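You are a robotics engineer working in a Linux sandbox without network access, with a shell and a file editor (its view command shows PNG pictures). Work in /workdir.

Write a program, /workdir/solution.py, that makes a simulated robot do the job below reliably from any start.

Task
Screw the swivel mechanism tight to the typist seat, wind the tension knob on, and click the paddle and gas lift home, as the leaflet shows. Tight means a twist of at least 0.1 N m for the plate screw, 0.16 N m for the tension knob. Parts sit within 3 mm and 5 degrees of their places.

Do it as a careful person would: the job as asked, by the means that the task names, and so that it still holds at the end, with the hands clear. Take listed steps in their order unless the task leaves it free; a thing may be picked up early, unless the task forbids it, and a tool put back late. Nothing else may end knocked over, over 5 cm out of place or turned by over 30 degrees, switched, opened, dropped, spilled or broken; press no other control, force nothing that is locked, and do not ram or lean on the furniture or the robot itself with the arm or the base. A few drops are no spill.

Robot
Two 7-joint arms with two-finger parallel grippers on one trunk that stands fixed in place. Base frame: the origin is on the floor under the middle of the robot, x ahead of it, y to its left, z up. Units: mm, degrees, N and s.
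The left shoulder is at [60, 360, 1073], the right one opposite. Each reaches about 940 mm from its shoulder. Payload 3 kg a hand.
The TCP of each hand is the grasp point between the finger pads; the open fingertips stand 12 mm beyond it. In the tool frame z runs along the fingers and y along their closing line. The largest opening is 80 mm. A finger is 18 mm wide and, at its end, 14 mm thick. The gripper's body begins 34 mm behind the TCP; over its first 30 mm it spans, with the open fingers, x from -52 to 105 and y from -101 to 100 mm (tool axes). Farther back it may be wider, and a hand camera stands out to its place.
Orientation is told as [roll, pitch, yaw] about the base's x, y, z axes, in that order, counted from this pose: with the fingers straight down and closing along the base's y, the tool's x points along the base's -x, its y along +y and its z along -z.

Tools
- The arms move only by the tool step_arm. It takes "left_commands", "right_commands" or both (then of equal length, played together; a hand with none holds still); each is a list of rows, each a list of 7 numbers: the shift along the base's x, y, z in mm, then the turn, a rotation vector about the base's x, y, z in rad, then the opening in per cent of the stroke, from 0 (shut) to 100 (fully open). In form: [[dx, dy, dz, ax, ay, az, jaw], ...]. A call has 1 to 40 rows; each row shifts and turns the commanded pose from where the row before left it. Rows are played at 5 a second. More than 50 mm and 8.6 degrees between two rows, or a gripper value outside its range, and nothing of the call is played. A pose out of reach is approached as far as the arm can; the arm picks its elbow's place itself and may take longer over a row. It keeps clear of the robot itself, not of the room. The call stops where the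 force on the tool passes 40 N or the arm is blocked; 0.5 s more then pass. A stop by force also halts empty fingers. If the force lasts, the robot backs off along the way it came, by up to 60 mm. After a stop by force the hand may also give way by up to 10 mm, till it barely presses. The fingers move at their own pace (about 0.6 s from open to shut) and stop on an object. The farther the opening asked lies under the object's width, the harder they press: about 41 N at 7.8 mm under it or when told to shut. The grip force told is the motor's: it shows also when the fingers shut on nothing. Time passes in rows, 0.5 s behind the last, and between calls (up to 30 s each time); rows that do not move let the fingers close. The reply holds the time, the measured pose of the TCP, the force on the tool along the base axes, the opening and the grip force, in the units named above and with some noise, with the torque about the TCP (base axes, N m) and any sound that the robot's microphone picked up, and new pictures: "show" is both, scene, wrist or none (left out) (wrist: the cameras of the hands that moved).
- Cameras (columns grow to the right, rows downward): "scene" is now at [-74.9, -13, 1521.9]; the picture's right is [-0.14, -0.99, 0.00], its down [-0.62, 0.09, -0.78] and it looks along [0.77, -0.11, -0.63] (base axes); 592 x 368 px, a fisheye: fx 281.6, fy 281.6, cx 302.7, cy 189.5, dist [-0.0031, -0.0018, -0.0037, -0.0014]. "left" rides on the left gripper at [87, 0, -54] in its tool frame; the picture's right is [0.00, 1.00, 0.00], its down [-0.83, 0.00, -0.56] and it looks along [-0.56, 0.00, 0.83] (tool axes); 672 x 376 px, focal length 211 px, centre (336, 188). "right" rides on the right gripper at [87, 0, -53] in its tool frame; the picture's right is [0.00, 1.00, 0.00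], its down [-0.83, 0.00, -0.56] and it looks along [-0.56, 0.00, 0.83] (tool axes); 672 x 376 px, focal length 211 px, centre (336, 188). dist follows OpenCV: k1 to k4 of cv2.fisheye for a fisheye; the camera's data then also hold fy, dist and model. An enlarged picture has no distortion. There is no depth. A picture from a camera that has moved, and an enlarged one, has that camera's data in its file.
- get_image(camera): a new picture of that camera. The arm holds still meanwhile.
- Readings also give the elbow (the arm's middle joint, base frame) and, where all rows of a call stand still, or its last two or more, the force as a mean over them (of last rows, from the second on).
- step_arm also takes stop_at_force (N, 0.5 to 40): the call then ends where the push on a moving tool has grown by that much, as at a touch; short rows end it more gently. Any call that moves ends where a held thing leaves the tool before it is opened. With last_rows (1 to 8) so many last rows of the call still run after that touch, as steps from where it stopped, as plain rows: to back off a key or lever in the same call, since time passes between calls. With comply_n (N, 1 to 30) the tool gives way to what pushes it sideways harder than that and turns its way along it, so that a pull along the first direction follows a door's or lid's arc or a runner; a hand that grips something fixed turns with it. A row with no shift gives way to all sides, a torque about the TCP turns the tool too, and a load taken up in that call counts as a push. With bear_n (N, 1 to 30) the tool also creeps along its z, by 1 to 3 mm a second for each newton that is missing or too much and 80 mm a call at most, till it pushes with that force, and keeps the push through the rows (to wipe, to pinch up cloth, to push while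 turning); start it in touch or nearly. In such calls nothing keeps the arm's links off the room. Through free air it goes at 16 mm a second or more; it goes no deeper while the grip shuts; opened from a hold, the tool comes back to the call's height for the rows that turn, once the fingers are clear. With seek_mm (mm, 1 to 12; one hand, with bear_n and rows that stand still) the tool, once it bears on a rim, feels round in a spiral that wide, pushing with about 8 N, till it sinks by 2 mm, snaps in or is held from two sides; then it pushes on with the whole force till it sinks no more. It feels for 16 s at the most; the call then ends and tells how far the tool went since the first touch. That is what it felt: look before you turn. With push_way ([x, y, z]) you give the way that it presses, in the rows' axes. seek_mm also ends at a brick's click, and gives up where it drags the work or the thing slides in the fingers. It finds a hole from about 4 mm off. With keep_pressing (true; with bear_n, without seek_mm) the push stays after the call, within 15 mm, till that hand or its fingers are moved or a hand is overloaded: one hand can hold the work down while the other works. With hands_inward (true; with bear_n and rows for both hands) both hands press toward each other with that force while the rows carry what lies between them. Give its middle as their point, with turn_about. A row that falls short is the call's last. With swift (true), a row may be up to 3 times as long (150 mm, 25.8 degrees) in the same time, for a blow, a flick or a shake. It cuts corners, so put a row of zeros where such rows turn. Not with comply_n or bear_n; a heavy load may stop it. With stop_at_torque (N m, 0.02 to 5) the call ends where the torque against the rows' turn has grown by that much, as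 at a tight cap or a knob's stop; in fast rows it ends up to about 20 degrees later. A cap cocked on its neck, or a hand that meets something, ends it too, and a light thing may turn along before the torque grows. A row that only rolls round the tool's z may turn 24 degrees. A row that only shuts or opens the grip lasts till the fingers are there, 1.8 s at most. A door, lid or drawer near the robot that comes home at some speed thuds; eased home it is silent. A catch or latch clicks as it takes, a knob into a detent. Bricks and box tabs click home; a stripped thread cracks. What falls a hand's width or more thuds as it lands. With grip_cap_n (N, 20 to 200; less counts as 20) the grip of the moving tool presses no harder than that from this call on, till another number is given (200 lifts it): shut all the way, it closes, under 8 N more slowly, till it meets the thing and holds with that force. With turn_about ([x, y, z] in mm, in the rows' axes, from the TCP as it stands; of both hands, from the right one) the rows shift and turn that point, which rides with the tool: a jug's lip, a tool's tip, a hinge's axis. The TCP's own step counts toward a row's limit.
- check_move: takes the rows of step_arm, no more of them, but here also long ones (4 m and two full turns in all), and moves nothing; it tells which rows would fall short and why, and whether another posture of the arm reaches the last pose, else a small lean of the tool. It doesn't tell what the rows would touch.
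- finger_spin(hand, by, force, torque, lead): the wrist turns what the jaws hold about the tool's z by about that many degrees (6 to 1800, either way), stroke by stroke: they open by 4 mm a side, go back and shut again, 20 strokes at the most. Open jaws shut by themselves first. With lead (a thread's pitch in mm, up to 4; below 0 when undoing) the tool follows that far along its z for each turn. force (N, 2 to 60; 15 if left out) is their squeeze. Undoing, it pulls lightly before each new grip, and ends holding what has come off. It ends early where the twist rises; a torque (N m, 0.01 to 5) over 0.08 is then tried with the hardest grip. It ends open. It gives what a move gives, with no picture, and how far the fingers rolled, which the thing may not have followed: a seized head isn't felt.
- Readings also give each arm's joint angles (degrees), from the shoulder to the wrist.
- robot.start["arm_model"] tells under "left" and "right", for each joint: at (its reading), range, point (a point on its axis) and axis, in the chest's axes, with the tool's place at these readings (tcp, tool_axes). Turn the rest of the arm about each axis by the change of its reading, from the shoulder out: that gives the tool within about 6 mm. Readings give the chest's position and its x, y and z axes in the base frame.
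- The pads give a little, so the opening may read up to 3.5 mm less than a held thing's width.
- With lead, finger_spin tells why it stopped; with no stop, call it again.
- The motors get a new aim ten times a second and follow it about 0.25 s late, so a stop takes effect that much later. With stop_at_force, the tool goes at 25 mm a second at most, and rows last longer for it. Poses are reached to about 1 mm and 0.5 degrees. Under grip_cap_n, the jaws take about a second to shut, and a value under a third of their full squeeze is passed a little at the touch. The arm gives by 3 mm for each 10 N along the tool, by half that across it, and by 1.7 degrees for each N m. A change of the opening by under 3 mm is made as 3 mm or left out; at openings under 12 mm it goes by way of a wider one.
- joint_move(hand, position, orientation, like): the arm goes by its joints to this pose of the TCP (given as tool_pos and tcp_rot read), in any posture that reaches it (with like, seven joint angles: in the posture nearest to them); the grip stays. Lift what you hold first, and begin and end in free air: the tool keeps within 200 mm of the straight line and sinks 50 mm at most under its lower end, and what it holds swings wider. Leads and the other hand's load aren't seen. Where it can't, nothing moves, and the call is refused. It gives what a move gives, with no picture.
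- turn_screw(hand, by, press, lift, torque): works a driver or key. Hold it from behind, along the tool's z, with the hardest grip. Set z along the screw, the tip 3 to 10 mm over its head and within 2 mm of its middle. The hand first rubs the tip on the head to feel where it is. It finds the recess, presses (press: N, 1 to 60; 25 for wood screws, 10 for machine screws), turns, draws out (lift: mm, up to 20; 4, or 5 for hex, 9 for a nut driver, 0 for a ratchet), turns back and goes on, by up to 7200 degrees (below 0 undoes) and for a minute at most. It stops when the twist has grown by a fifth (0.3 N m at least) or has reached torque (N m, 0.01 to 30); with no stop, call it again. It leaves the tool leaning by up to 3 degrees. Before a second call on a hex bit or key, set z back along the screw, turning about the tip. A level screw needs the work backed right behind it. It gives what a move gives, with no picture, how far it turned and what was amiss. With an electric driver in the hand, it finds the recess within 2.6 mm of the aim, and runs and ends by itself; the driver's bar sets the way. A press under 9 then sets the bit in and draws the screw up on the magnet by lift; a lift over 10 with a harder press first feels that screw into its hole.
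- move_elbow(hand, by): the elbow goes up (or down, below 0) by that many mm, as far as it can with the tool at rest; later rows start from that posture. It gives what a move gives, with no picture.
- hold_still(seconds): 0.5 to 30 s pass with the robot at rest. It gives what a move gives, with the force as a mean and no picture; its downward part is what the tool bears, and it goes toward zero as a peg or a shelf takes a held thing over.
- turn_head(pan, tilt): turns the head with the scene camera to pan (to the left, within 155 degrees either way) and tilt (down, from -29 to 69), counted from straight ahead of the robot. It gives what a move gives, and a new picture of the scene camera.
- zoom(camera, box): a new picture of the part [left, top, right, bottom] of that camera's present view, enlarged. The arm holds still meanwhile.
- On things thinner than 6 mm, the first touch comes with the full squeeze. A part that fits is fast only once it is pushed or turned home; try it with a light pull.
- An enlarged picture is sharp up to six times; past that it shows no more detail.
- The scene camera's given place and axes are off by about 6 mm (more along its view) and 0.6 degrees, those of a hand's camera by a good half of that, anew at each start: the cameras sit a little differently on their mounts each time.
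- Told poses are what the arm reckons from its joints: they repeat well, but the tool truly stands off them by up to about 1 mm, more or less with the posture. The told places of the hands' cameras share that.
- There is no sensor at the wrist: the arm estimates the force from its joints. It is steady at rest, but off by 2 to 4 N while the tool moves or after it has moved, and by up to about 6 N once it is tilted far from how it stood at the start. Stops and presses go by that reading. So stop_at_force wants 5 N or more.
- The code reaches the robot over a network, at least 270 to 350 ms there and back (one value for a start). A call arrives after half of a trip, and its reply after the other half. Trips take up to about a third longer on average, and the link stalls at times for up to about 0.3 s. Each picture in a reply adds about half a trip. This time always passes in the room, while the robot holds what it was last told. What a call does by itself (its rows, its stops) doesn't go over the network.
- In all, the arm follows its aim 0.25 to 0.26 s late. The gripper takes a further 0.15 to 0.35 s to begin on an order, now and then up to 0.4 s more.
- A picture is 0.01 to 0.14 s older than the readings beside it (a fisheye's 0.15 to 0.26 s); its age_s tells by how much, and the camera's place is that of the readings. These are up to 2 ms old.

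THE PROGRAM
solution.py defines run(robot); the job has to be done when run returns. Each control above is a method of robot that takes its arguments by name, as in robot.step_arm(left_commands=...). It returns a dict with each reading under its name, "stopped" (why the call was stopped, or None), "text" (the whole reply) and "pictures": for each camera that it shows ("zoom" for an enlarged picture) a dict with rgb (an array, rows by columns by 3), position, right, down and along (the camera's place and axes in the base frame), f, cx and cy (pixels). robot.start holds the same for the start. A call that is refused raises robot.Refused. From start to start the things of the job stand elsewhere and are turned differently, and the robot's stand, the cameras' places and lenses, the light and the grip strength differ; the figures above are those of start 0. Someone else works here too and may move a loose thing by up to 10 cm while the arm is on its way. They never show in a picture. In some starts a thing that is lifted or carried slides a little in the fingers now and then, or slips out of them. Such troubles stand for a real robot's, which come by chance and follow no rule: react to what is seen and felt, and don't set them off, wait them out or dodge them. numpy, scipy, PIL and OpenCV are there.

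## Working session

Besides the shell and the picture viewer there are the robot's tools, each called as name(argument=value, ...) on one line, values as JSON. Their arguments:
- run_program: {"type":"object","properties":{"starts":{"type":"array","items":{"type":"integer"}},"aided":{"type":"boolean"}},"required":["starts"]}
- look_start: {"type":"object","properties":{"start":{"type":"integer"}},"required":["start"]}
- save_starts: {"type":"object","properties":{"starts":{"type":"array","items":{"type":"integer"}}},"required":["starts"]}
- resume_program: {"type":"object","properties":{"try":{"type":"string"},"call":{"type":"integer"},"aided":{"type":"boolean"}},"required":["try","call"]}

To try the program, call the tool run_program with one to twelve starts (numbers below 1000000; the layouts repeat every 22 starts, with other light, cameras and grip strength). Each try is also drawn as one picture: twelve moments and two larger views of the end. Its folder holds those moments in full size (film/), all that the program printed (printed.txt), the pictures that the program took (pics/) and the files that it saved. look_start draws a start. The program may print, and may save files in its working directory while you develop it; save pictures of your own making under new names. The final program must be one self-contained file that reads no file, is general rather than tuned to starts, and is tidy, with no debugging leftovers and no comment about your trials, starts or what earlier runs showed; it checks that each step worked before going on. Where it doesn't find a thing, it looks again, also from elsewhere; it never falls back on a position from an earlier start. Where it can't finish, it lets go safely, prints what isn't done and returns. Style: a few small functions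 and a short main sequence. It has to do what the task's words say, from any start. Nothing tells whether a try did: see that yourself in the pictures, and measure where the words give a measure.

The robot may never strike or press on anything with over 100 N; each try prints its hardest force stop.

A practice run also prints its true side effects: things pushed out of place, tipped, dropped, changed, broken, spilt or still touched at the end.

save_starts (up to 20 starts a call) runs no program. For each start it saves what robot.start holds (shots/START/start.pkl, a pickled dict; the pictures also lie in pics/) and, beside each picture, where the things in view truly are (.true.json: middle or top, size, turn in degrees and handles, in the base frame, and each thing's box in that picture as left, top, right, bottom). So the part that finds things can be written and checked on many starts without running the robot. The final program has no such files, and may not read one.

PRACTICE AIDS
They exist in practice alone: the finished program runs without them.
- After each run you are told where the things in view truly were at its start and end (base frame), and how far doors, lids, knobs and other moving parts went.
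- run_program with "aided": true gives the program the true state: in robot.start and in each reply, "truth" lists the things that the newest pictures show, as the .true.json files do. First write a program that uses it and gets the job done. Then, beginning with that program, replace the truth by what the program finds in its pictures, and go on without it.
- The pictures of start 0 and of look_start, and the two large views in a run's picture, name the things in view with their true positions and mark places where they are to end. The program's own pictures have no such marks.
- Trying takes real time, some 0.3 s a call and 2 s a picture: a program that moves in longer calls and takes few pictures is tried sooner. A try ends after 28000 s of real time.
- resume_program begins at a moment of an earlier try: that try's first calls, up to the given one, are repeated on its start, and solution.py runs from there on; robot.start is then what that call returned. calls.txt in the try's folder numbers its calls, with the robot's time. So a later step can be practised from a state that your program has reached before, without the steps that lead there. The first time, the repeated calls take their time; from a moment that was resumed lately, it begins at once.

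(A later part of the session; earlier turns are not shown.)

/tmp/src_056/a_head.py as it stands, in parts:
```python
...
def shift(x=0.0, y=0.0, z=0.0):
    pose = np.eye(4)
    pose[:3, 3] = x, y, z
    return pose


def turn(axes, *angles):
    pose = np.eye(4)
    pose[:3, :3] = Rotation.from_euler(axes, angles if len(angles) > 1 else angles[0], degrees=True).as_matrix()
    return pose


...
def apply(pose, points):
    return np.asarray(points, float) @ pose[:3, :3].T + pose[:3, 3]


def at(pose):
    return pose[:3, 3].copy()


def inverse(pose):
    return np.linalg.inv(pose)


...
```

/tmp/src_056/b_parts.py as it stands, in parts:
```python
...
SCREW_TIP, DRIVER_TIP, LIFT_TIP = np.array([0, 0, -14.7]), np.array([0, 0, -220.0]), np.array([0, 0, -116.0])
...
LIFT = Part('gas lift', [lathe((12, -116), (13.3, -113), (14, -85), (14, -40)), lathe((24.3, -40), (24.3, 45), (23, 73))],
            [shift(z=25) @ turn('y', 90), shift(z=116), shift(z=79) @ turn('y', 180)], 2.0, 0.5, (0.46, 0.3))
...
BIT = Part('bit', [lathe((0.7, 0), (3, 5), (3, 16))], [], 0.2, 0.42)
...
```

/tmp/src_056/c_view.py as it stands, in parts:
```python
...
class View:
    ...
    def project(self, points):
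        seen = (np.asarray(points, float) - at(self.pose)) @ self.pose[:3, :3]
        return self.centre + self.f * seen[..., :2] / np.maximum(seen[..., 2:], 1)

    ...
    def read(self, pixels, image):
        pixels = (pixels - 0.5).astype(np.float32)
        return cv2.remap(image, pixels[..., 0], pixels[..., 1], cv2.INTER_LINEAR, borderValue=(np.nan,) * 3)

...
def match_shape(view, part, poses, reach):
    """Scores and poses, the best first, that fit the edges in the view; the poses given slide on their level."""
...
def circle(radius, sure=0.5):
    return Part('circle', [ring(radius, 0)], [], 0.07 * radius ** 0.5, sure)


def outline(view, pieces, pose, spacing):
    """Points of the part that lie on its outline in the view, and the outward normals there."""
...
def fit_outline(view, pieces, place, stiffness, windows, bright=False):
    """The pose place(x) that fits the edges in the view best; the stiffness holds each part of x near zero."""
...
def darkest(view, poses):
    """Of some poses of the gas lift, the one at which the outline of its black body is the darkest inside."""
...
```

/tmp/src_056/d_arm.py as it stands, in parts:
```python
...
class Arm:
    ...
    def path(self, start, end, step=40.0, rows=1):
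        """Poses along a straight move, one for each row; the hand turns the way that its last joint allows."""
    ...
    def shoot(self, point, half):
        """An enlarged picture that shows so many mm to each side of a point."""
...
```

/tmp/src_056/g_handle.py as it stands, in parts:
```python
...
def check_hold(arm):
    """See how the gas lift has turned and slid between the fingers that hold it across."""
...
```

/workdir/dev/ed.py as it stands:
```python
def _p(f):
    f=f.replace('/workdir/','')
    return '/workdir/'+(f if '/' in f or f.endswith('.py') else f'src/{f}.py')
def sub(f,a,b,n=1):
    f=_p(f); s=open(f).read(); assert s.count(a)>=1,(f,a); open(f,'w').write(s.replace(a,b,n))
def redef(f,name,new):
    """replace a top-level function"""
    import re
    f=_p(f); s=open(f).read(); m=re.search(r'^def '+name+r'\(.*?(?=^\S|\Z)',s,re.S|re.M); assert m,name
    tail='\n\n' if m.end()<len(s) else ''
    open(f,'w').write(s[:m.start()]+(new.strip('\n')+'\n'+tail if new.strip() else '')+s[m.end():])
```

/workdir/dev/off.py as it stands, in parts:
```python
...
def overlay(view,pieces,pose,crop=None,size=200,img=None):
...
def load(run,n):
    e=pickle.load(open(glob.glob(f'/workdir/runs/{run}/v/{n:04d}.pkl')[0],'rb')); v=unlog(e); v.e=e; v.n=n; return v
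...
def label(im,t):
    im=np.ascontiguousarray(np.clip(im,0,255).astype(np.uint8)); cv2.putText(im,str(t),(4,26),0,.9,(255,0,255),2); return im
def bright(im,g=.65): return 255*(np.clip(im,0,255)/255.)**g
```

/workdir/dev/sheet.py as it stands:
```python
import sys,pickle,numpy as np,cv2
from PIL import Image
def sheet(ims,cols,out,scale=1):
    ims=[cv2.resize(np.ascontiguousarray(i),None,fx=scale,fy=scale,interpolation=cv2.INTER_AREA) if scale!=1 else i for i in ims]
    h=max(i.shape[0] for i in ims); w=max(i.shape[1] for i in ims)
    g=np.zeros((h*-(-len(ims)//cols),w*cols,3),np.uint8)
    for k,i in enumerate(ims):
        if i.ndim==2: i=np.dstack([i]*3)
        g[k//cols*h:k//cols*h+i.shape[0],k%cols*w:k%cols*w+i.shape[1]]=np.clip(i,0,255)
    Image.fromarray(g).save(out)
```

```bash
cd /workdir; for s in 45 46 47 48 49 50 52 53 54 55 56 62; do echo "== $s"; grep -h "TROUBLE\|passed its limit\|out of reach\|thud\|crack\|joint_move\|driven" runs/056_start$s/printed.txt | cut -c1-150 | sed 's/the readings are.*//; s/step_arm > //' | awk '/driven/{printf "%s ", $3":"$4":"$5; next}{print}' | head -24; done
```

```text
== 45
   #181 stopped in row 1 (right hand): the force on the tool passed its limit at 40 N (
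TROUBLE # 312 close_on < right_screw < set_screw < set_screws
401:True:1.8 412:True:1.6 424:True:1.5 439:True:1.8 == 46
   #220 joint_move > 
TROUBLE # 385 mate < mate < insert_screw < set_screw < set_screws
   #411 left hand out of reach, approached as far as the arm can: row 4 (row 4: joint 5 at its end (1 is at the shoulder); short by 6.0 mm 
   #413 joint_move > 
473:True:1.2 485:True:1.2 499:True:1.2 512:True:1.2 == 47
   #84 heard: thud | stopped in row 9 (right hand): the held thing left the tool; the commanded pose is now the measured one
TROUBLE # 84 follow < cross < travel < put < carry < lay_ready < lay_screws
   #296 stopped in row 18 (right hand): the force on the tool passed its limit at 40 N (
380:True:1.2 394:False:3.0 409:True:1.2 427:False:3.2 445:False:3.0 462:False:3.2 478:True:1.2 492:True:1.2 == 48
   #369 joint_move > 
394:False:3.0 407:True:1.2 426:False:3.3 441:True:1.2 456:False:3.0 469:True:1.2 490:False:3.0 TROUBLE # 504 drive_screws
529:True:2.1 == 49
   #197 joint_move > 
   #303 stopped in row 18 (right hand): the force on the tool passed its limit at 40 N (
   #336 joint_move > 
   #390 joint_move > 
412:True:1.2 428:True:1.2 440:True:1.2 455:False:3.4 467:True:1.2 == 50
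   #17 stopped in row 18 (left hand): the force on the tool passed its limit at 40 N (
TROUBLE # 17 follow < cross < travel < calibrate < survey
survey: the left hand was stopped: stopped in row 18 (left hand): the force on the tool passed its limit at 40 N (
   #363 left hand out of reach, approached as far as the arm can: row 14 (row 14: joint 3, 6 at its end (1 is at the shoulder); short by 6.
   #364 left hand out of reach, approached as far as the arm can: row 1 (row 1: joint 3, 6 at its end (1 is at the shoulder); short by 32.0
   #367 left hand out of reach, approached as far as the arm can: row 2 (row 2: joint 3, 6 at its end (1 is at the shoulder); short by 13.0
TROUBLE # 367 follow < cross < travel < sight < insert_screw < set_screw < set_screws
   #369 left hand out of reach, approached as far as the arm can: row 2 (row 2: joint 3, 5, 6 at its end (1 is at the shoulder); short by 6
   #370 left hand out of reach, approached as far as the arm can: row 2 (row 2: joint 3, 5, 6 at its end (1 is at the shoulder); short by 9
   #387 joint_move > 
444:False:3.4 461:True:1.2 477:True:1.2 491:False:2.9 507:False:3.3 516:True:1.2 529:True:1.2    #635 heard: snap | stopped in row 17 (right hand): the force on the tool passed its limit at 42 N (
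== 52
   #375 joint_move > 
398:True:1.2 414:True:1.2 432:True:1.2 450:True:1.2 == 53
   #376 joint_move > 
396:True:1.9 409:True:1.9 425:True:1.8 437:True:1.9    #551 heard: snap | stopped in row 20 (left hand): the force on the tool passed its limit at 42 N (
== 54
412:True:1.2 427:False:3.5 441:True:1.2 454:True:1.2 462:False:3.5 476:False:3.5 TROUBLE # 488 drive_screws
TROUBLE # 510 find_bit < drive < drive_screws
559:False:3.5 569:True:1.2 TROUBLE # 636 take < pick < carry < fetch < bring_over < fit_paddle
TROUBLE # 703 mate < mate < sink_lift < fit_lift
== 55
367:True:1.6 383:True:1.6 396:True:1.9 407:True:1.7 TROUBLE # 497 sight < bring_over < fit_paddle
   #544 joint_move > 
== 56
   #294 joint_move > 
   #321 joint_move > 
427:True:1.2 439:True:1.2 457:True:1.2 469:True:1.2 TROUBLE # 548 feel < put < carry < fetch < bring_over < fit_paddle
TROUBLE # 564 take < pick < fetch < bring_over < fit_paddle
   #622 heard: snap | stopped in row 3 (right hand): the force on the tool passed its limit at 40 N (
TROUBLE # 678 fetch < sink_lift < fit_lift
   #683 joint_move > 
   #733 joint_move > 
   #746 stopped in row 1 (right hand): the force on the tool passed its limit at 40 N (
TROUBLE # 747 fetch < sink_lift < fit_lift
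   #767 stopped in row 3 (right hand): the force on the tool passed its limit at 40 N (
TROUBLE # 813 fetch < sink_lift < fit_lift
   #818 joint_move > 
   #835 stopped in row 3 (right hand): the force on the tool passed its limit at 40 N (
   #852 stopped in row 3 (right hand): the force on the tool passed its limit at 40 N (
TROUBLE # 881 fetch < sink_lift < fit_lift
   #886 joint_move > 
   #911 stopped in row 15 (right hand): the force on the tool passed its limit at 40 N (
   #949 stopped in row 1 (right hand): the force on the tool passed its limit at 40 N (
   #956 stopped in row 16 (right hand): the force on the tool passed its limit at 40 N (
TROUBLE # 958 fetch < sink_lift < fit_lift
   #963 joint_move > 
== 62
TROUBLE # 357 close_on < take_driver < drive_screws
TROUBLE # 367 close_on < take_driver < drive_screws
TROUBLE # 377 close_on < take_driver < drive_screws
405:True:1.2 419:True:1.2 437:True:1.2 TROUBLE # 447 find_bit < drive < drive_screws
500:True:1.5    #629 heard: thud
   #630 heard: thud
TROUBLE # 633 touch_top < press_home < fit_lift
```

```bash
cd /workdir && for s in 47 54; do echo "== $s"; sed -n '/CHECKPOINT set_screws/,/CHECKPOINT drive_screws/p' runs/056_start$s/printed.txt | cut -c1-140 | sed 's/array//g; s/step_arm > //'; done
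```

```text
== 47
CHECKPOINT set_screws call 353 clock 862.7
 inspect 355 mechanism True [664.6 -81.7 795.4] y-93.3 []
seat right [665.7 -81.6 795.4] y-93.3 []
driver [ 805.2 -362.   740.4] []
   head 366 (([-1.9, -1.1, -0.1]), ([ 7. , -4.7]))
   feel drive # 375 True [0.9 0.3 8.3] [ 0.8  2.1 -1.1]
   #378 heard: click
  driven # 380 True 1.2
   head 384 (([ 0.4,  3.8, -0.2]), ([ 4.3, -3.8]))
   feel drive # 386 True [ 1.2 -1.2  8.2] [ 0.8  1.3 -2.3]
  driven # 394 False 3.0
   head 398 (([-2.2, -4.2, -0.2]), ([6. , 0.1]))
   feel drive # 404 True [1.1 0.1 6.4] [ 2.6  0.9 -0.8]
   #407 heard: click
  driven # 409 True 1.2
   head 413 (([1.1, 1.8, 0.1]), ([-15.7,  -7.6]))
   feel drive # 419 True [0.9 1.1 8.3] [ 1.6 -0.1 -2.3]
  driven # 427 False 3.2
   head 431 (([-0.1,  2.8, -0. ]), ([  6.5, -15.7]))
   feel drive # 437 True [-0.4 -0.8  6.6] [-0.3 -0.3 -2.3]
  driven # 445 False 3.0
   head 449 (([ 1. , -2.2,  0.2]), ([-27. ,  -1.3]))
   feel drive # 454 True [-0.1  0.6  6.5] [ 1.3 -0.2 -1.1]
  driven # 462 False 3.2
   head 466 (([-0.1,  3.3, -0.2]), ([ 10.1, -12.7]))
   feel drive # 475 True [0.5 0.1 6.5] [ 1.   1.  -2.6]
   #476 heard: click
  driven # 478 True 1.2
   head 482 (([-3.9, -2.4,  0.6]), ([0.7, 4.1]))
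   feel drive # 489 True [ 0.6 -0.3  6.7] [ 1.5  0.3 -0.8]
   #490 heard: click
  driven # 492 True 1.2
   feel mate # 499 True [0.7 0.7 3.9] [ 2.  -0.3 -2.7]
  mate driver # 499 [  0.7   0.7 -66.1]
CHECKPOINT drive_screws call 501 clock 1204.4
== 54
CHECKPOINT set_screws call 390 clock 872.7
 inspect 393 mechanism True [660.1  76.8 795.1] y-90.2 []
seat right [659.5  76.9 795.1] y-90.1 []
driver [ 804.3 -163.4  740.1] []
   head 404 (([-0.6, -1.4, -0.3]), ([-2.1,  2.1]))
   feel drive # 408 True [0.6 0.8 6.6] [ 1.9 -1.4 -1.3]
   #410 heard: click
  driven # 412 True 1.2
   head 416 (([-1.5,  0.1, -0.1]), ([ 5.3, -3. ]))
   feel drive # 419 True [-0.   0.1  8.6] [ 0.8 -1.7 -2.1]
  driven # 427 False 3.5
   head 431 (([-0.8,  0.6, -0.1]), ([ 4.8, -7. ]))
   feel drive # 437 True [ 0.7 -0.1  6.7] [ 1.4 -1.9 -2.1]
   #439 heard: click
  driven # 441 True 1.2
   head 445 (([-2.9, -2.5, -0.1]), ([ 9.6, -2.1]))
   feel drive # 449 True [0.2 0.3 8.7] [ 2.4 -1.8 -0.5]
   #452 heard: click
  driven # 454 True 1.2
   head 458 (([-1.7,  1.3,  0. ]), ([  6.9, -11.3]))
   feel drive # 461 False [ 0.3 -0.4  2.2] [ 1.3 -2.2 -1.2]
  driven # 462 False 3.5
   head 466 (([ 1.9, -0.2,  0.4]), ([-18.1,  -1.5]))
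   feel drive # 468 True [0.1 0.4 6.6] [ 1.2 -1.  -2.3]
  driven # 476 False 3.5
   feel mate # 484 True [ 0.8 -0.4 57.6] [ 1.  -1.7 -3.4]
   #485 the right tool went since the first touch: [1.9, 0.7, 0.0]
   bear mate 8 [ 807.  -161.8  949.9] [-2.7 -3.1  6.9]
  mate driver # 486 [  2.6   0.6 -66.2]
TROUBLE # 488 drive_screws
drive_screws: a screw did not go down tight
 RECOVERED # 491
 inspect 493 mechanism True [654.6  72.3 795.1] y-91.8 []
seat right [654.   72.5 795.1] y-91.7 []
driver [ 804.3 -163.4  740.1] []
TROUBLE # 510 find_bit < drive < drive_screws
drive_screws: the bit of the driver was not seen
drive_screws: the bit of the driver was not seen
   feel mate # 530 True [ 0.6 -1.  68.2] [ 0.1 -0.9 -2.7]
   #531 the right tool went since the first touch: [3.5, -1.1, -63.9] | stopped in row 8 (right hand): it sank and bears again, o
   bear mate 8 [ 808.6 -165.8  950.1] [ 1.4 -1.3 -0.2]
  mate driver # 532 [  4.3  -2.3 -66. ]
 RECOVERED # 535
 inspect 537 mechanism True [654.3  73.  795.1] y-91.8 []
seat right [653.7  73.2 795.1] y-91.7 []
driver [ 804.3 -163.4  740.1] []
   head 548 (([-2.1, -0.9, -0.2]), ([ 6.5, -4.2]))
   feel drive # 551 True [-0.1  0.1  6.2] [ 1.8 -1.9 -3.1]
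  driven # 559 False 3.5
   head 563 (([ 0.9, -0.3,  0.6]), ([0.4, 3.1]))
   feel drive # 566 True [-0.1 -0.2  5.7] [ 1.1 -0.4 -2.4]
   #567 heard: click
  driven # 569 True 1.2
   feel mate # 579 True [-0.  -0.4  3.7] [ 3.5  0.9 -2.1]
  mate driver # 579 [ -0.   -0.4 -66.3]
CHECKPOINT drive_screws call 581 clock 1355.6
```

```bash
cd /workdir && python3 - <<'E'
exec(open('/workdir/dev/off.py').read())
ims=[]
for r,ns in (('056_start47',[366,384,398,413,431,449,466,482]),('056_start54',[404,416,431,445,458,466,548,563])):
  for n in ns:
    v=load(r,n); im=bright(v.rgb); ims.append(label(im[20:356,168:504],n))
    t=apply(v.e['held'],DRIVER_TIP); print(r,n,v.e['point'][:2],round(t[1],1),round(float(np.degrees(np.arctan2(t[0],t[2]))),1))
sheet(ims,4,'/tmp/a.png',1)
E
```

```text
056_start47 366 [ 603.78 -134.35] -0.0 16.3
056_start47 384 [607.03 -26.44] 0.4 16.1
056_start47 398 [ 717.86 -152.52] 0.4 16.6
056_start47 413 [723.69 -18.87] 0.2 16.5
056_start47 431 [606.09 -25.63] -0.2 16.8
056_start47 449 [724.18 -15.51] 0.2 17.0
056_start47 466 [605.83 -25.96] 0.2 17.5
056_start47 482 [724.13 -15.22] -0.4 17.1
056_start54 404 [717.84   7.06] -1.2 20.3
056_start54 416 [600.67 131.75] -0.6 20.3
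056_start54 431 [599.9   19.35] 0.0 20.6
056_start54 445 [715.38 146.23] -0.4 20.5
056_start54 458 [596.52 129.25] 0.0 20.0
056_start54 466 [595.16 129.98] -0.4 20.3
056_start54 548 [597.22 130.93] 3.6 22.1
056_start54 563 [595.39 129.8 ] 3.6 22.0
```

View /tmp/a.png

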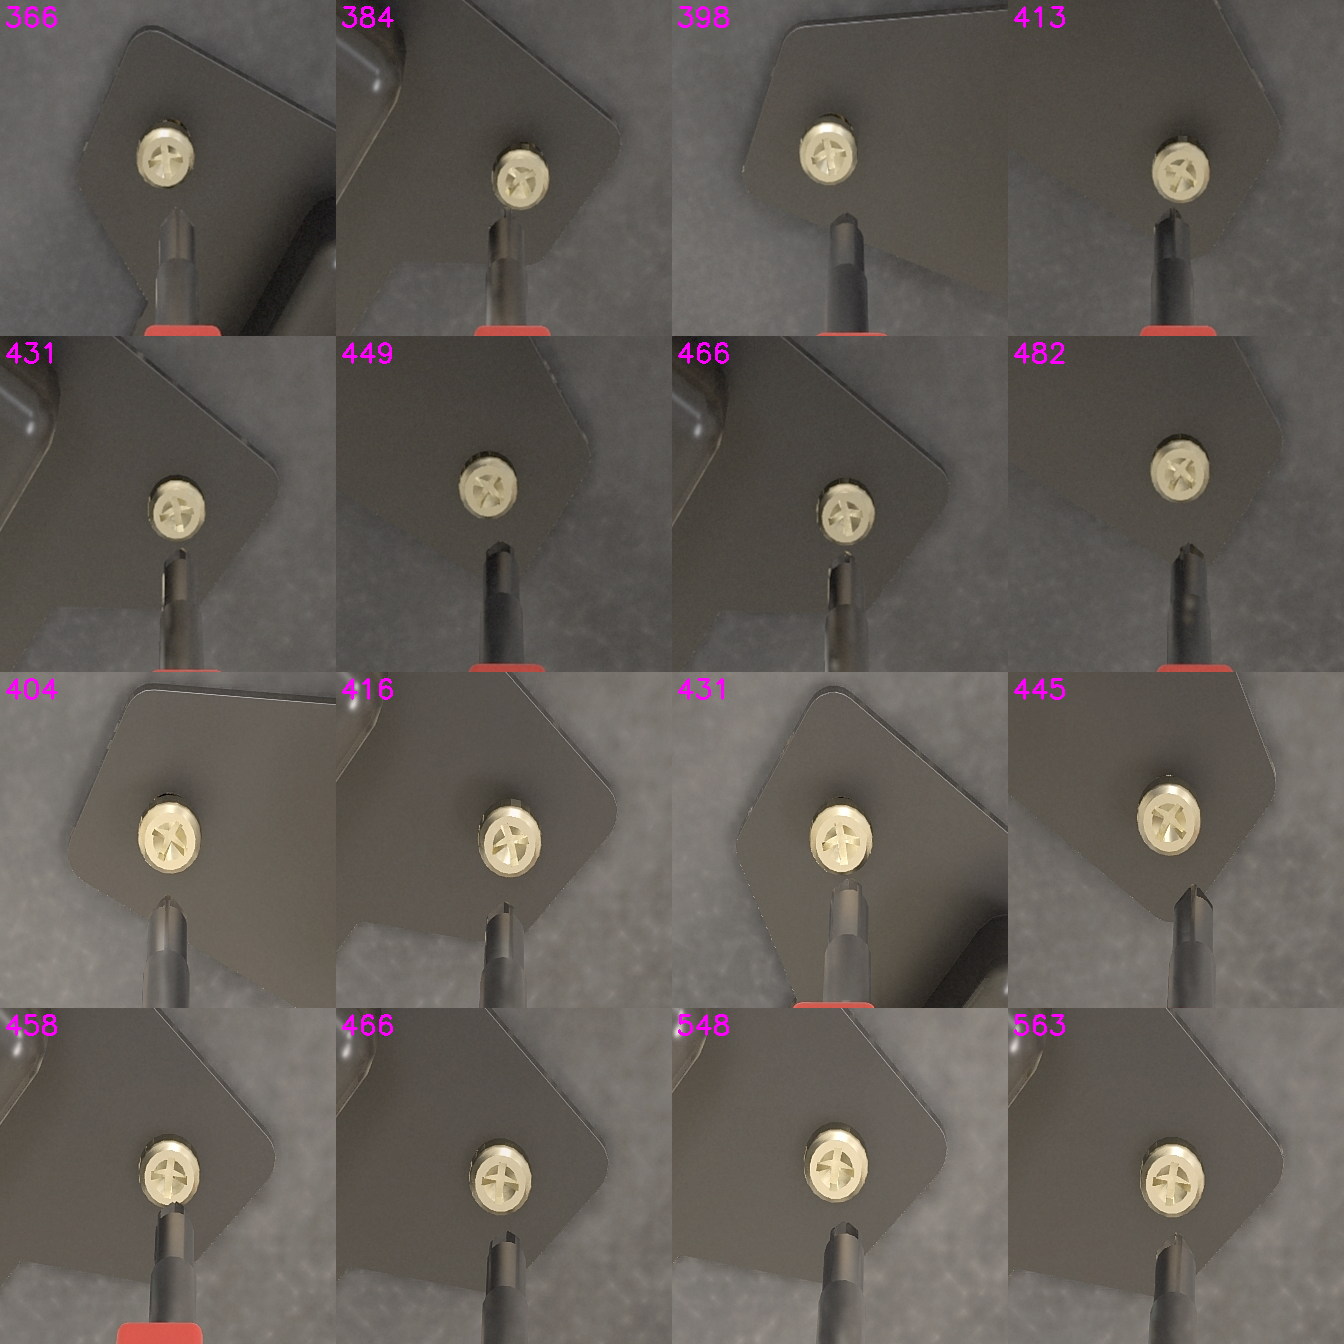

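```bash
cd /workdir && sed -n '/CHECKPOINT set_screws/,/CHECKPOINT drive_screws/p' runs/056_start62/printed.txt | cut -c1-150 | sed 's/array//g; s/step_arm > //' | grep -v "inspect\|^seat"; python3 - <<'E'
exec(open('/workdir/dev/off.py').read())
import os
ims=[]
for r,lo,hi in (('056_start54',500,528),('056_start62',438,470)):
  for f in sorted(os.listdir(f'runs/{r}/v')):
    n=int(f[:4])
    if lo<=n<=hi:
      v=load(r,n)
      if v.e['by'][-1]!='find_bit': continue
      g=v.e['tcp']@v.e['held']@shift(*DRIVER_TIP); g[:3,3]=v.e['point']
      m=match_shape(v,BIT,[g],20)[:3]
      print(r,n,v.e['width'],[(round(float(s),2),round(float(apply(inverse(v.e['tcp']),at(p))[1]),1),(at(p)-at(g))[:2].round(1).tolist()) for s,p in m])
      ims.append(label(bright(v.rgb),n))
sheet(ims[:7]+ims[12:17],4,'/tmp/a.png',.55)
E
```

```text
CHECKPOINT set_screws call 349 clock 850.5
driver [ 805.  -313.5  740.1] []
TROUBLE # 357 close_on < take_driver < drive_screws
drive_screws: the fingers missed the driver
 RECOVERED # 360
driver [ 805.  -313.5  740.1] []
TROUBLE # 367 close_on < take_driver < drive_screws
drive_screws: the fingers missed the driver
 RECOVERED # 370
driver [ 805.  -313.5  740.1] []
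TROUBLE # 377 close_on < take_driver < drive_screws
drive_screws: the fingers missed the driver
 RECOVERED # 380
driver [ 805.  -313.5  740.1] []
   head 393 (([-0.8, -1.9,  0. ]), ([-0.7,  9.1]))
   feel drive # 400 True [ 0.  -0.1  7.9] [ 0.  -2.6 -2.4]
   #403 heard: click
  driven # 405 True 1.2
   head 409 (([-1.7,  0.4, -0.2]), ([-2. , -8.7]))
   feel drive # 414 True [0.4 0.  5.4] [ 2.4 -1.1 -1.3]
   #417 heard: click
  driven # 419 True 1.2
   head 423 (([ 0.5,  0.3, -0.1]), ([ 5.4, -8.4]))
   feel drive # 432 True [0.6 0.4 6.8] [ 1.7 -1.  -1.8]
   #435 heard: click
  driven # 437 True 1.2
TROUBLE # 447 find_bit < drive < drive_screws
drive_screws: the bit of the driver was not seen
   feel mate # 458 True [-0.1  0.2 66.8] [ 0.8 -1.8 -1.8]
   #459 the right tool went since the first touch: [0.2, 2.6, -0.2]
   bear mate 8 [ 806.  -311.4 1012.7] [ 0.  -1.6  5.8]
   #461 the right tool went since the first touch: [-2.1, -4.9, -0.1]
   bear mate 8 [ 804.  -316.5 1012.6] [ 2.6 -0.4  6. ]
  mate driver # 462 [-2.  -3.1 -3.7]
drive_screws: the driver did not go into its place
   feel mate # 471 True [ 0.6 -0.   2.9] [ 1.2 -1.1 -0.7]
  mate driver # 471 [  0.6  -0.  -67.1]
 RECOVERED # 474
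driver [ 805.  -313.5  740.1] []
   head 487 (([-1.2,  0.5, -0.2]), ([ 5.8, -1.6]))
   feel drive # 495 True [ 0.5 -0.1  7.6] [ 1.6 -0.9 -0.6]
   #498 heard: click
  driven # 500 True 1.5
   feel mate # 507 True [ 1.7 -0.  58.9] [ 0.9 -2.3 -1.5]
   #508 the right tool went since the first touch: [-0.5, -0.2, -54.0] | stopped in row 8 (right hand): it sank and bears again, or is held
   bear mate 8 [ 807.1 -314.9  951.1] [ 1.8 -1.2 -1.6]
  mate driver # 509 [  1.7  -0.4 -65. ]
CHECKPOINT drive_screws call 511 clock 1272.6
056_start54 502 42.2 [(0.59, 4.6, [13.2, 4.6]), (0.56, 5.0, [5.4, 5.0]), (0.4, -12.8, [-13.4, -12.8])]
056_start54 504 42.2 [(0.44, -13.6, [-11.8, -13.6]), (0.38, -12.8, [-14.8, -12.8])]
056_start54 506 42.2 [(0.52, 5.0, [-15.8, 5.0]), (0.51, 5.0, [-9.8, 5.0]), (0.37, 11.2, [10.4, 11.2])]
056_start54 508 42.2 []
056_start54 510 42.2 [(0.42, 11.0, [4.8, 11.0]), (0.4, -9.6, [-6.2, -9.6]), (0.39, -9.0, [4.8, -9.0])]
056_start54 514 42.2 [(0.55, 4.8, [4.6, 4.8]), (0.55, 4.2, [12.4, 4.2]), (0.38, -11.0, [-12.6, -11.0])]
056_start54 516 42.2 [(0.43, -13.0, [-11.2, -13.0]), (0.42, -12.4, [-14.4, -12.4])]
056_start54 518 42.2 [(0.48, 5.0, [-9.2, 5.0]), (0.48, 5.0, [-15.6, 5.0]), (0.38, 5.0, [9.0, 5.0])]
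056_start54 520 42.2 []
056_start54 522 42.2 [(0.4, -9.0, [3.6, -9.0]), (0.39, 11.0, [3.6, 11.0]), (0.36, 11.4, [-8.4, 11.4])]
056_start54 526 42.2 [(0.55, 4.2, [4.4, 4.2]), (0.54, 3.6, [12.0, 3.6]), (0.39, -12.2, [-13.2, -12.2])]
056_start62 439 42.7 [(0.53, -4.8, [1.8, -1.4]), (0.46, -5.1, [9.0, -1.8]), (0.39, -4.6, [5.0, -1.2])]
056_start62 441 42.7 [(0.43, -19.0, [-17.0, -15.6]), (0.42, -19.8, [-19.2, -16.4])]
056_start62 443 42.7 [(0.5, -4.6, [-16.8, -1.2]), (0.43, -4.2, [-11.4, -0.8]), (0.37, -0.1, [6.6, 3.2])]
056_start62 445 42.7 [(0.54, -21.6, [-15.8, -18.2])]
056_start62 447 42.7 [(0.42, -14.4, [-9.4, -11.0]), (0.36, -13.4, [0.8, -10.0]), (0.36, 6.2, [-10.2, 9.6])]
056_start62 451 42.7 [(0.52, -4.6, [3.4, -1.2]), (0.44, -3.9, [9.8, -0.6]), (0.38, -21.4, [-18.4, -18.0])]
056_start62 466 42.4 [(0.63, -1.9, [-3.8, 2.0]), (0.6, -1.9, [-10.8, 2.0]), (0.41, -1.7, [-7.4, 2.2])]
```

View /tmp/a.png

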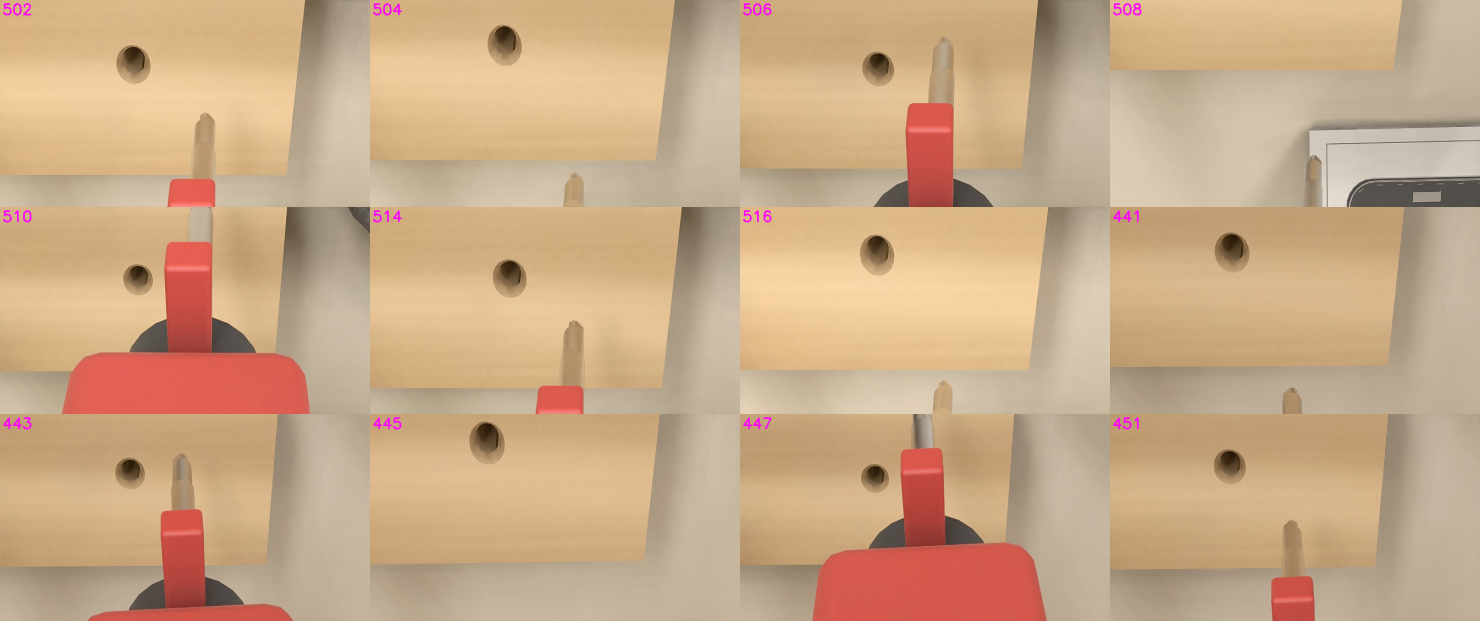

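```bash
cd /workdir && python3 - <<'E'
exec(open('/workdir/dev/off.py').read())
import os
ims=[]
for r,lo,hi in (('056_start62',350,393),('056_start62',605,640),('056_start54',684,726)):
  for f in sorted(os.listdir(f'runs/{r}/v')):
    n=int(f[:4])
    if lo<=n<=hi:
      v=load(r,n); by=v.e['by'][-2:]
      if by[0] in('find_driver','drive','sink_lift') or by[1] in ('take','check_hold') or n in (607,):
        print(r,n,by,v.e['width'],at(v.e['tcp']))
        im=bright(v.rgb)
        if by[1]=='check_hold': im=overlay(v,LIFT.pieces,v.e['tcp']@v.e['held'],img=im)
        ims.append(label(im,n))
sheet(ims,4,'/tmp/a.png',.55)
E
sed -n '350,360p' runs/056_start62/calls.txt; sed -n '604,632p' runs/056_start62/calls.txt | tr '\n' ';'
```

```text
056_start62 354 ['find_driver', 'look'] 21.6 [ 804.4 -372.3 1112. ]
056_start62 364 ['find_driver', 'look'] 55.0 [ 809.8 -370.1 1112.2]
056_start62 374 ['find_driver', 'look'] 55.0 [ 811.6 -370.  1111.9]
056_start62 384 ['find_driver', 'look'] 55.0 [ 809.9 -370.7 1111.2]
056_start62 391 ['drive', 'find_bit'] 44.6 [ 810.2 -292.1 1046.2]
056_start62 607 ['glances', 'look'] 0.0 [ 764.6 -449.3 1004.4]
056_start62 610 ['g', 'take'] 63.8 [ 699.9 -455.2  808.7]
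056_start62 618 ['sink_lift', 'check_hold'] 48.3 [ 680.1  -32.7 1009. ]
056_start54 687 ['g', 'take'] 63.7 [ 582.9 -331.8  810.6]
056_start54 693 ['sink_lift', 'check_hold'] 48.2 [ 682.5   71.7 1003.8]
056_start54 719 ['g', 'take'] 65.0 [ 582.  -336.9  809.9]
056_start54 725 ['sink_lift', 'check_hold'] 47.9 [ 684.2   70.4 1003.9]
350 858.4 s step_arm
351 864.4 s step_arm
352 864.7 s zoom
353 869.4 s step_arm
354 869.7 s zoom
355 875.2 s step_arm
356 878.4 s step_arm
357 880.5 s step_arm
358 882.3 s step_arm
359 884.3 s step_arm
360 890.1 s step_arm
604 1694.5 s step_arm;605 1694.8 s zoom;606 1700.2 s step_arm;607 1700.5 s zoom;608 1702.5 s check_move;609 1709.2 s step_arm;610 1709.5 s zoom;611 1713.7 s step_arm;612 1715.7 s step_arm;613 1716.7 s step_arm;614 1717.7 s step_arm;615 1719.7 s step_arm;616 1720.7 s step_arm;617 1726.5 s step_arm;618 1726.8 s zoom;619 1734.0 s step_arm;620 1739.2 s step_arm;621 1740.7 s step_arm;622 1741.9 s step_arm;623 1743.1 s step_arm;624 1745.3 s step_arm;625 1755.6 s step_arm;626 1758.0 s step_arm;627 1761.8 s step_arm;628 1764.2 s step_arm;629 1766.2 s step_arm;630 1768.0 s step_arm;631 1768.4 s get_image;632 1773.9 s step_arm;
```

View /tmp/a.png

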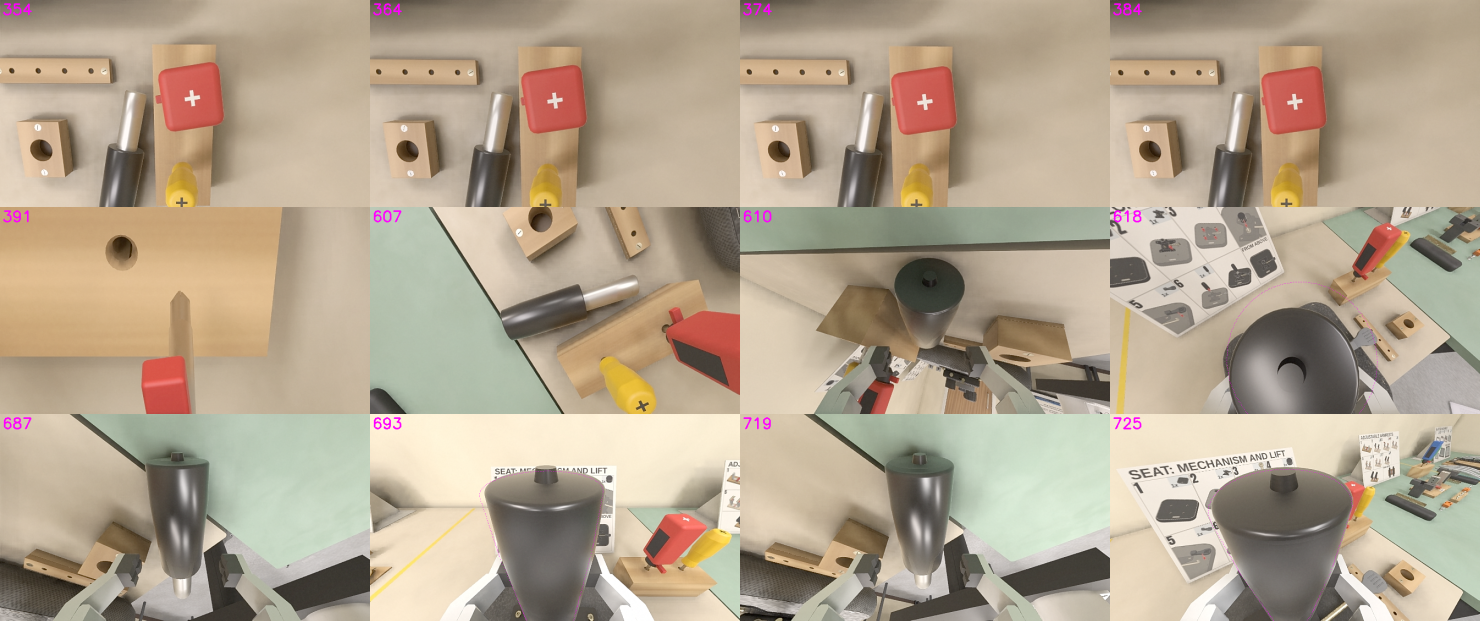

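```bash
cd /workdir && cat > /tmp/hold.py <<'E'
exec(open('/workdir/dev/off.py').read())
import os,types
items=[]
for r in sorted(glob.glob('runs/05[0-6]_start*')):
  for f in sorted(glob.glob(r+'/v/*.pkl')):
    if os.path.getsize(f)<1000: continue
    e=pickle.load(open(f,'rb'))
    if e['by'][-1]=='check_hold': items.append((r[5:],int(f[-8:-4])))
pickle.dump(items,open('/tmp/holds.pkl','wb')); print(len(items),items)
E
python3 /tmp/hold.py; cat > /tmp/hold2.py <<'E'
exec(open('/workdir/dev/off.py').read())
import types,time
ims=[]
for r,n in pickle.load(open('/tmp/holds.pkl','rb')):
    v=load(r,n); e=v.e; arm=types.SimpleNamespace(pose=e['tcp'],held=e['held'],shoot=lambda p,h:v)
    t0=time.time(); check_hold(arm); d=inverse(e['held'])@arm.held
    print(r,n,'tip',apply(arm.held,LIFT_TIP)-apply(e['held'],LIFT_TIP),'axis',np.degrees(np.arcsin(arm.held[2,2])).round(1),np.degrees(np.arcsin(arm.held[1,2])).round(1),'was',np.degrees(np.arcsin(e['held'][2,2])).round(1),round(time.time()-t0,1))
    im=bright(v.rgb).astype(np.uint8).copy()
    for p in v.project(apply(e['tcp']@arm.held,outline(v,LIFT.pieces,e['tcp']@arm.held,5)[0])): cv2.circle(im,(int(p[0]),int(p[1])),1,(255,0,255),-1)
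    ims.append(label(im[:,130:542],f'{r[-2:]}:{n}'))
sheet(ims,6,'/tmp/a.png',.62)
E
python3 /tmp/hold2.py
```

```text
23 [('050_start16', 542), ('050_start16', 570), ('050_start16', 618), ('050_start16', 652), ('050_start16', 687), ('050_start17', 548), ('050_start19', 592), ('054_start36', 584), ('054_start38', 523), ('054_start42', 167), ('054_start51', 755), ('056_start45', 561), ('056_start46', 634), ('056_start48', 640), ('056_start49', 167), ('056_start50', 651), ('056_start52', 557), ('056_start53', 568), ('056_start54', 693), ('056_start54', 725), ('056_start55', 554), ('056_start62', 618), ('056_start62', 692)]
050_start16 542 tip [-17.32   0.    61.34] axis -26.5 -0.0 was -0.0 0.7
050_start16 570 tip [-0.92  0.    8.31] axis -3.1 0.0 was -0.0 0.7
050_start16 618 tip [-3.05 -0.    1.21] axis -0.5 -0.0 was -0.0 0.6
050_start16 652 tip [-5.93  0.   29.79] axis -12.3 -0.0 was -0.0 0.6
050_start16 687 tip [13.79 -0.   18.97] axis -7.1 -0.0 was -0.0 0.6
050_start17 548 tip [-0.51 -0.   -6.29] axis 2.1 -0.0 was -0.0 0.5
050_start19 592 tip [-1.31 -0.    1.31] axis -0.7 -0.0 was -0.0 0.6
054_start36 584 tip [ 0.15 -0.   -1.3 ] axis 0.6 -0.0 was -0.0 0.6
054_start38 523 tip [ 0.01 -0.   -5.42] axis 2.4 0.0 was -0.0 0.6
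054_start42 167 tip [ 0.82 -0.   -2.46] axis 0.6 -0.0 was -0.0 0.5
054_start51 755 tip [ 3.66 -0.    7.54] axis -0.6 0.0 was -0.0 0.6
056_start45 561 tip [-3.28 -0.   -1.39] axis -5.4 0.0 was -7.0 0.6
056_start46 634 tip [ 1.92  0.   -4.06] axis 2.0 0.0 was -0.0 0.5
056_start48 640 tip [ 0.38  0.   -0.65] axis 1.4 0.0 was -0.0 0.5
056_start49 167 tip [ 0.98 -0.   -2.64] axis 0.6 -0.0 was -0.0 0.5
056_start50 651 tip [ 0.61 -0.   -2.04] axis -6.2 -0.0 was -7.0 0.5
056_start52 557 tip [-0.63  0.   -0.4 ] axis 0.2 0.0 was -0.0 0.5
056_start53 568 tip [ 1.38  0.   -2.19] axis 0.7 0.0 was -0.0 0.5
056_start54 693 tip [ 2.19 -0.   -8.74] axis 3.6 0.0 was -0.0 0.6
056_start54 725 tip [ 1.09  0.   -2.38] axis -6.4 -0.0 was -7.0 0.6
056_start55 554 tip [ 0.04 -0.   -3.81] axis 1.4 0.0 was -0.0 0.5
056_start62 618 tip [50.05 -0.   56.47] axis -56.7 -0.0 was -30.0 0.5
056_start62 692 tip [-0.78 -0.    1.43] axis 14.5 -0.0 was 15.0 1.0
```

View /tmp/a.png

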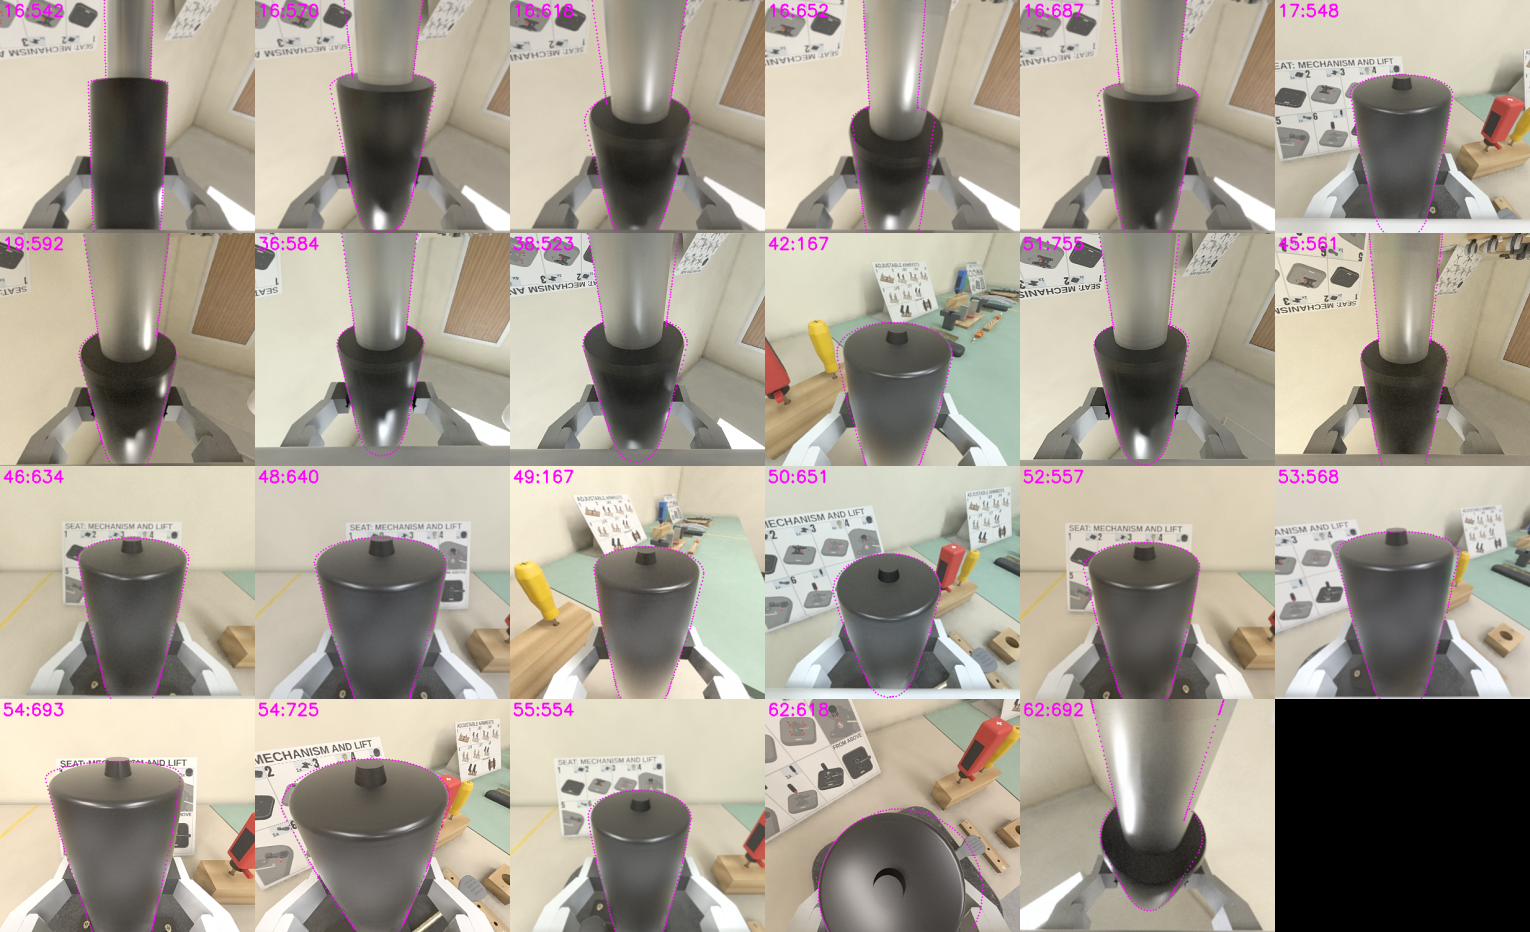

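```bash
cd /workdir && python3 - <<'E'
exec(open('/workdir/dev/ed.py').read())
redef('g_handle','check_hold','''
def check_hold(arm):
    """See how the gas lift has turned and slid between the fingers that hold it across."""
    def place(x):
        return arm.pose @ shift(0, x[4], x[2]) @ turn('yz', x[0], x[3]) @ arm.held @ shift(z=x[1])
    view = arm.shoot(at(arm.pose), 400)
    rough = product(range(-16, 17, 2), range(-16, 17, 2), range(-4, 5, 2), (-2, 0, 2), [0])
    arm.held = inverse(arm.pose) @ darkest(view, map(place, rough))
    arm.held = inverse(arm.pose) @ fit_outline(view, LIFT.pieces, place, [0.02, 0.1, 0.1, 0.1, 1], (3, 3, 1.5, 1))
''')
E
python3 /tmp/hold2.py | cut -c1-90; for s in 45 46 48 50 52 53 54 55 62; do grep -h "mate gas lift" runs/056_start$s/printed.txt | sed "s/^/$s/"; done
```

```text
050_start16 542 tip [-21.02   1.3   67.33] axis -29.6 -0.4 was -0.0 0.9
050_start16 570 tip [-1.77  2.96 18.39] axis -6.8 -1.2 was -0.0 0.9
050_start16 618 tip [-3.72  2.47  9.65] axis -3.9 -1.0 was -0.0 0.8
050_start16 652 tip [-2.18  5.05  4.14] axis -0.5 -2.5 was -0.0 0.8
050_start16 687 tip [12.32  2.59 29.04] axis -11.4 -1.1 was -0.0 0.8
050_start17 548 tip [-1.06  2.8   0.21] axis -0.3 -1.0 was -0.0 0.7
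050_start19 592 tip [-1.73 -0.02  0.19] axis -0.1 0.3 was -0.0 0.8
054_start36 584 tip [ 0.08  0.16 -1.24] axis 0.7 -0.1 was -0.0 0.8
054_start38 523 tip [-0.33 -1.05 -0.37] axis 0.1 0.2 was -0.0 0.8
054_start42 167 tip [ 0.9   0.49 -8.63] axis 3.2 0.2 was -0.0 0.7
054_start51 755 tip [ 3.15 -0.43 11.  ] axis -2.5 -0.2 was -0.0 0.8
056_start45 561 tip [-3.35 -0.33  0.59] axis -6.7 -0.1 was -7.0 0.8
056_start46 634 tip [ 1.96  0.51 -4.75] axis 2.3 -0.2 was -0.0 0.7
056_start48 640 tip [ 0.59  1.35 -2.18] axis 1.5 -0.2 was -0.0 0.7
056_start49 167 tip [ 0.99  0.68 -4.58] axis 1.7 -0.4 was -0.0 0.7
056_start50 651 tip [ 0.2  -0.58 -2.87] axis -5.7 0.3 was -7.0 0.7
056_start52 557 tip [-0.6   0.32 -4.08] axis 1.8 0.2 was -0.0 0.7
056_start53 568 tip [ 1.58  0.19 -4.36] axis 1.8 -0.3 was -0.0 0.7
056_start54 693 tip [ 0.98 -5.58  4.36] axis -2.0 2.6 was -0.0 0.7
056_start54 725 tip [ 0.92  0.93 -3.77] axis -5.8 -0.2 was -7.0 0.7
056_start55 554 tip [-0.14 -0.79 -5.04] axis 2.2 0.4 was -0.0 0.6
056_start62 618 tip [ 9.31  8.88 19.81] axis -39.8 -3.2 was -30.0 0.7
056_start62 692 tip [-1.68  3.43 -3.71] axis 16.5 -1.7 was 15.0 1.3
45  mate gas lift # 566 [ -0.4  -0.6 -19.2]
46  mate gas lift # 640 [ -1.    2.8 -26.5]
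48  mate gas lift # 643 [  0.8   1.5 -19.5]
50  mate gas lift # 656 [ -3.8  -1.6 -26.7]
52  mate gas lift # 563 [  0.    0.7 -17.6]
53  mate gas lift # 571 [  0.6  -0.1 -18.5]
54  mate gas lift # 703 [ 4.9 -9.9  1.7]
54  mate gas lift # 728 [  0.7  -0.1 -17.8]
55  mate gas lift # 558 [  0.8  -0.4 -18.7]
62  mate gas lift # 626 [ -1.    6.8 -25.4]
62  mate gas lift # 697 [  0.1   0.5 -18.9]
```

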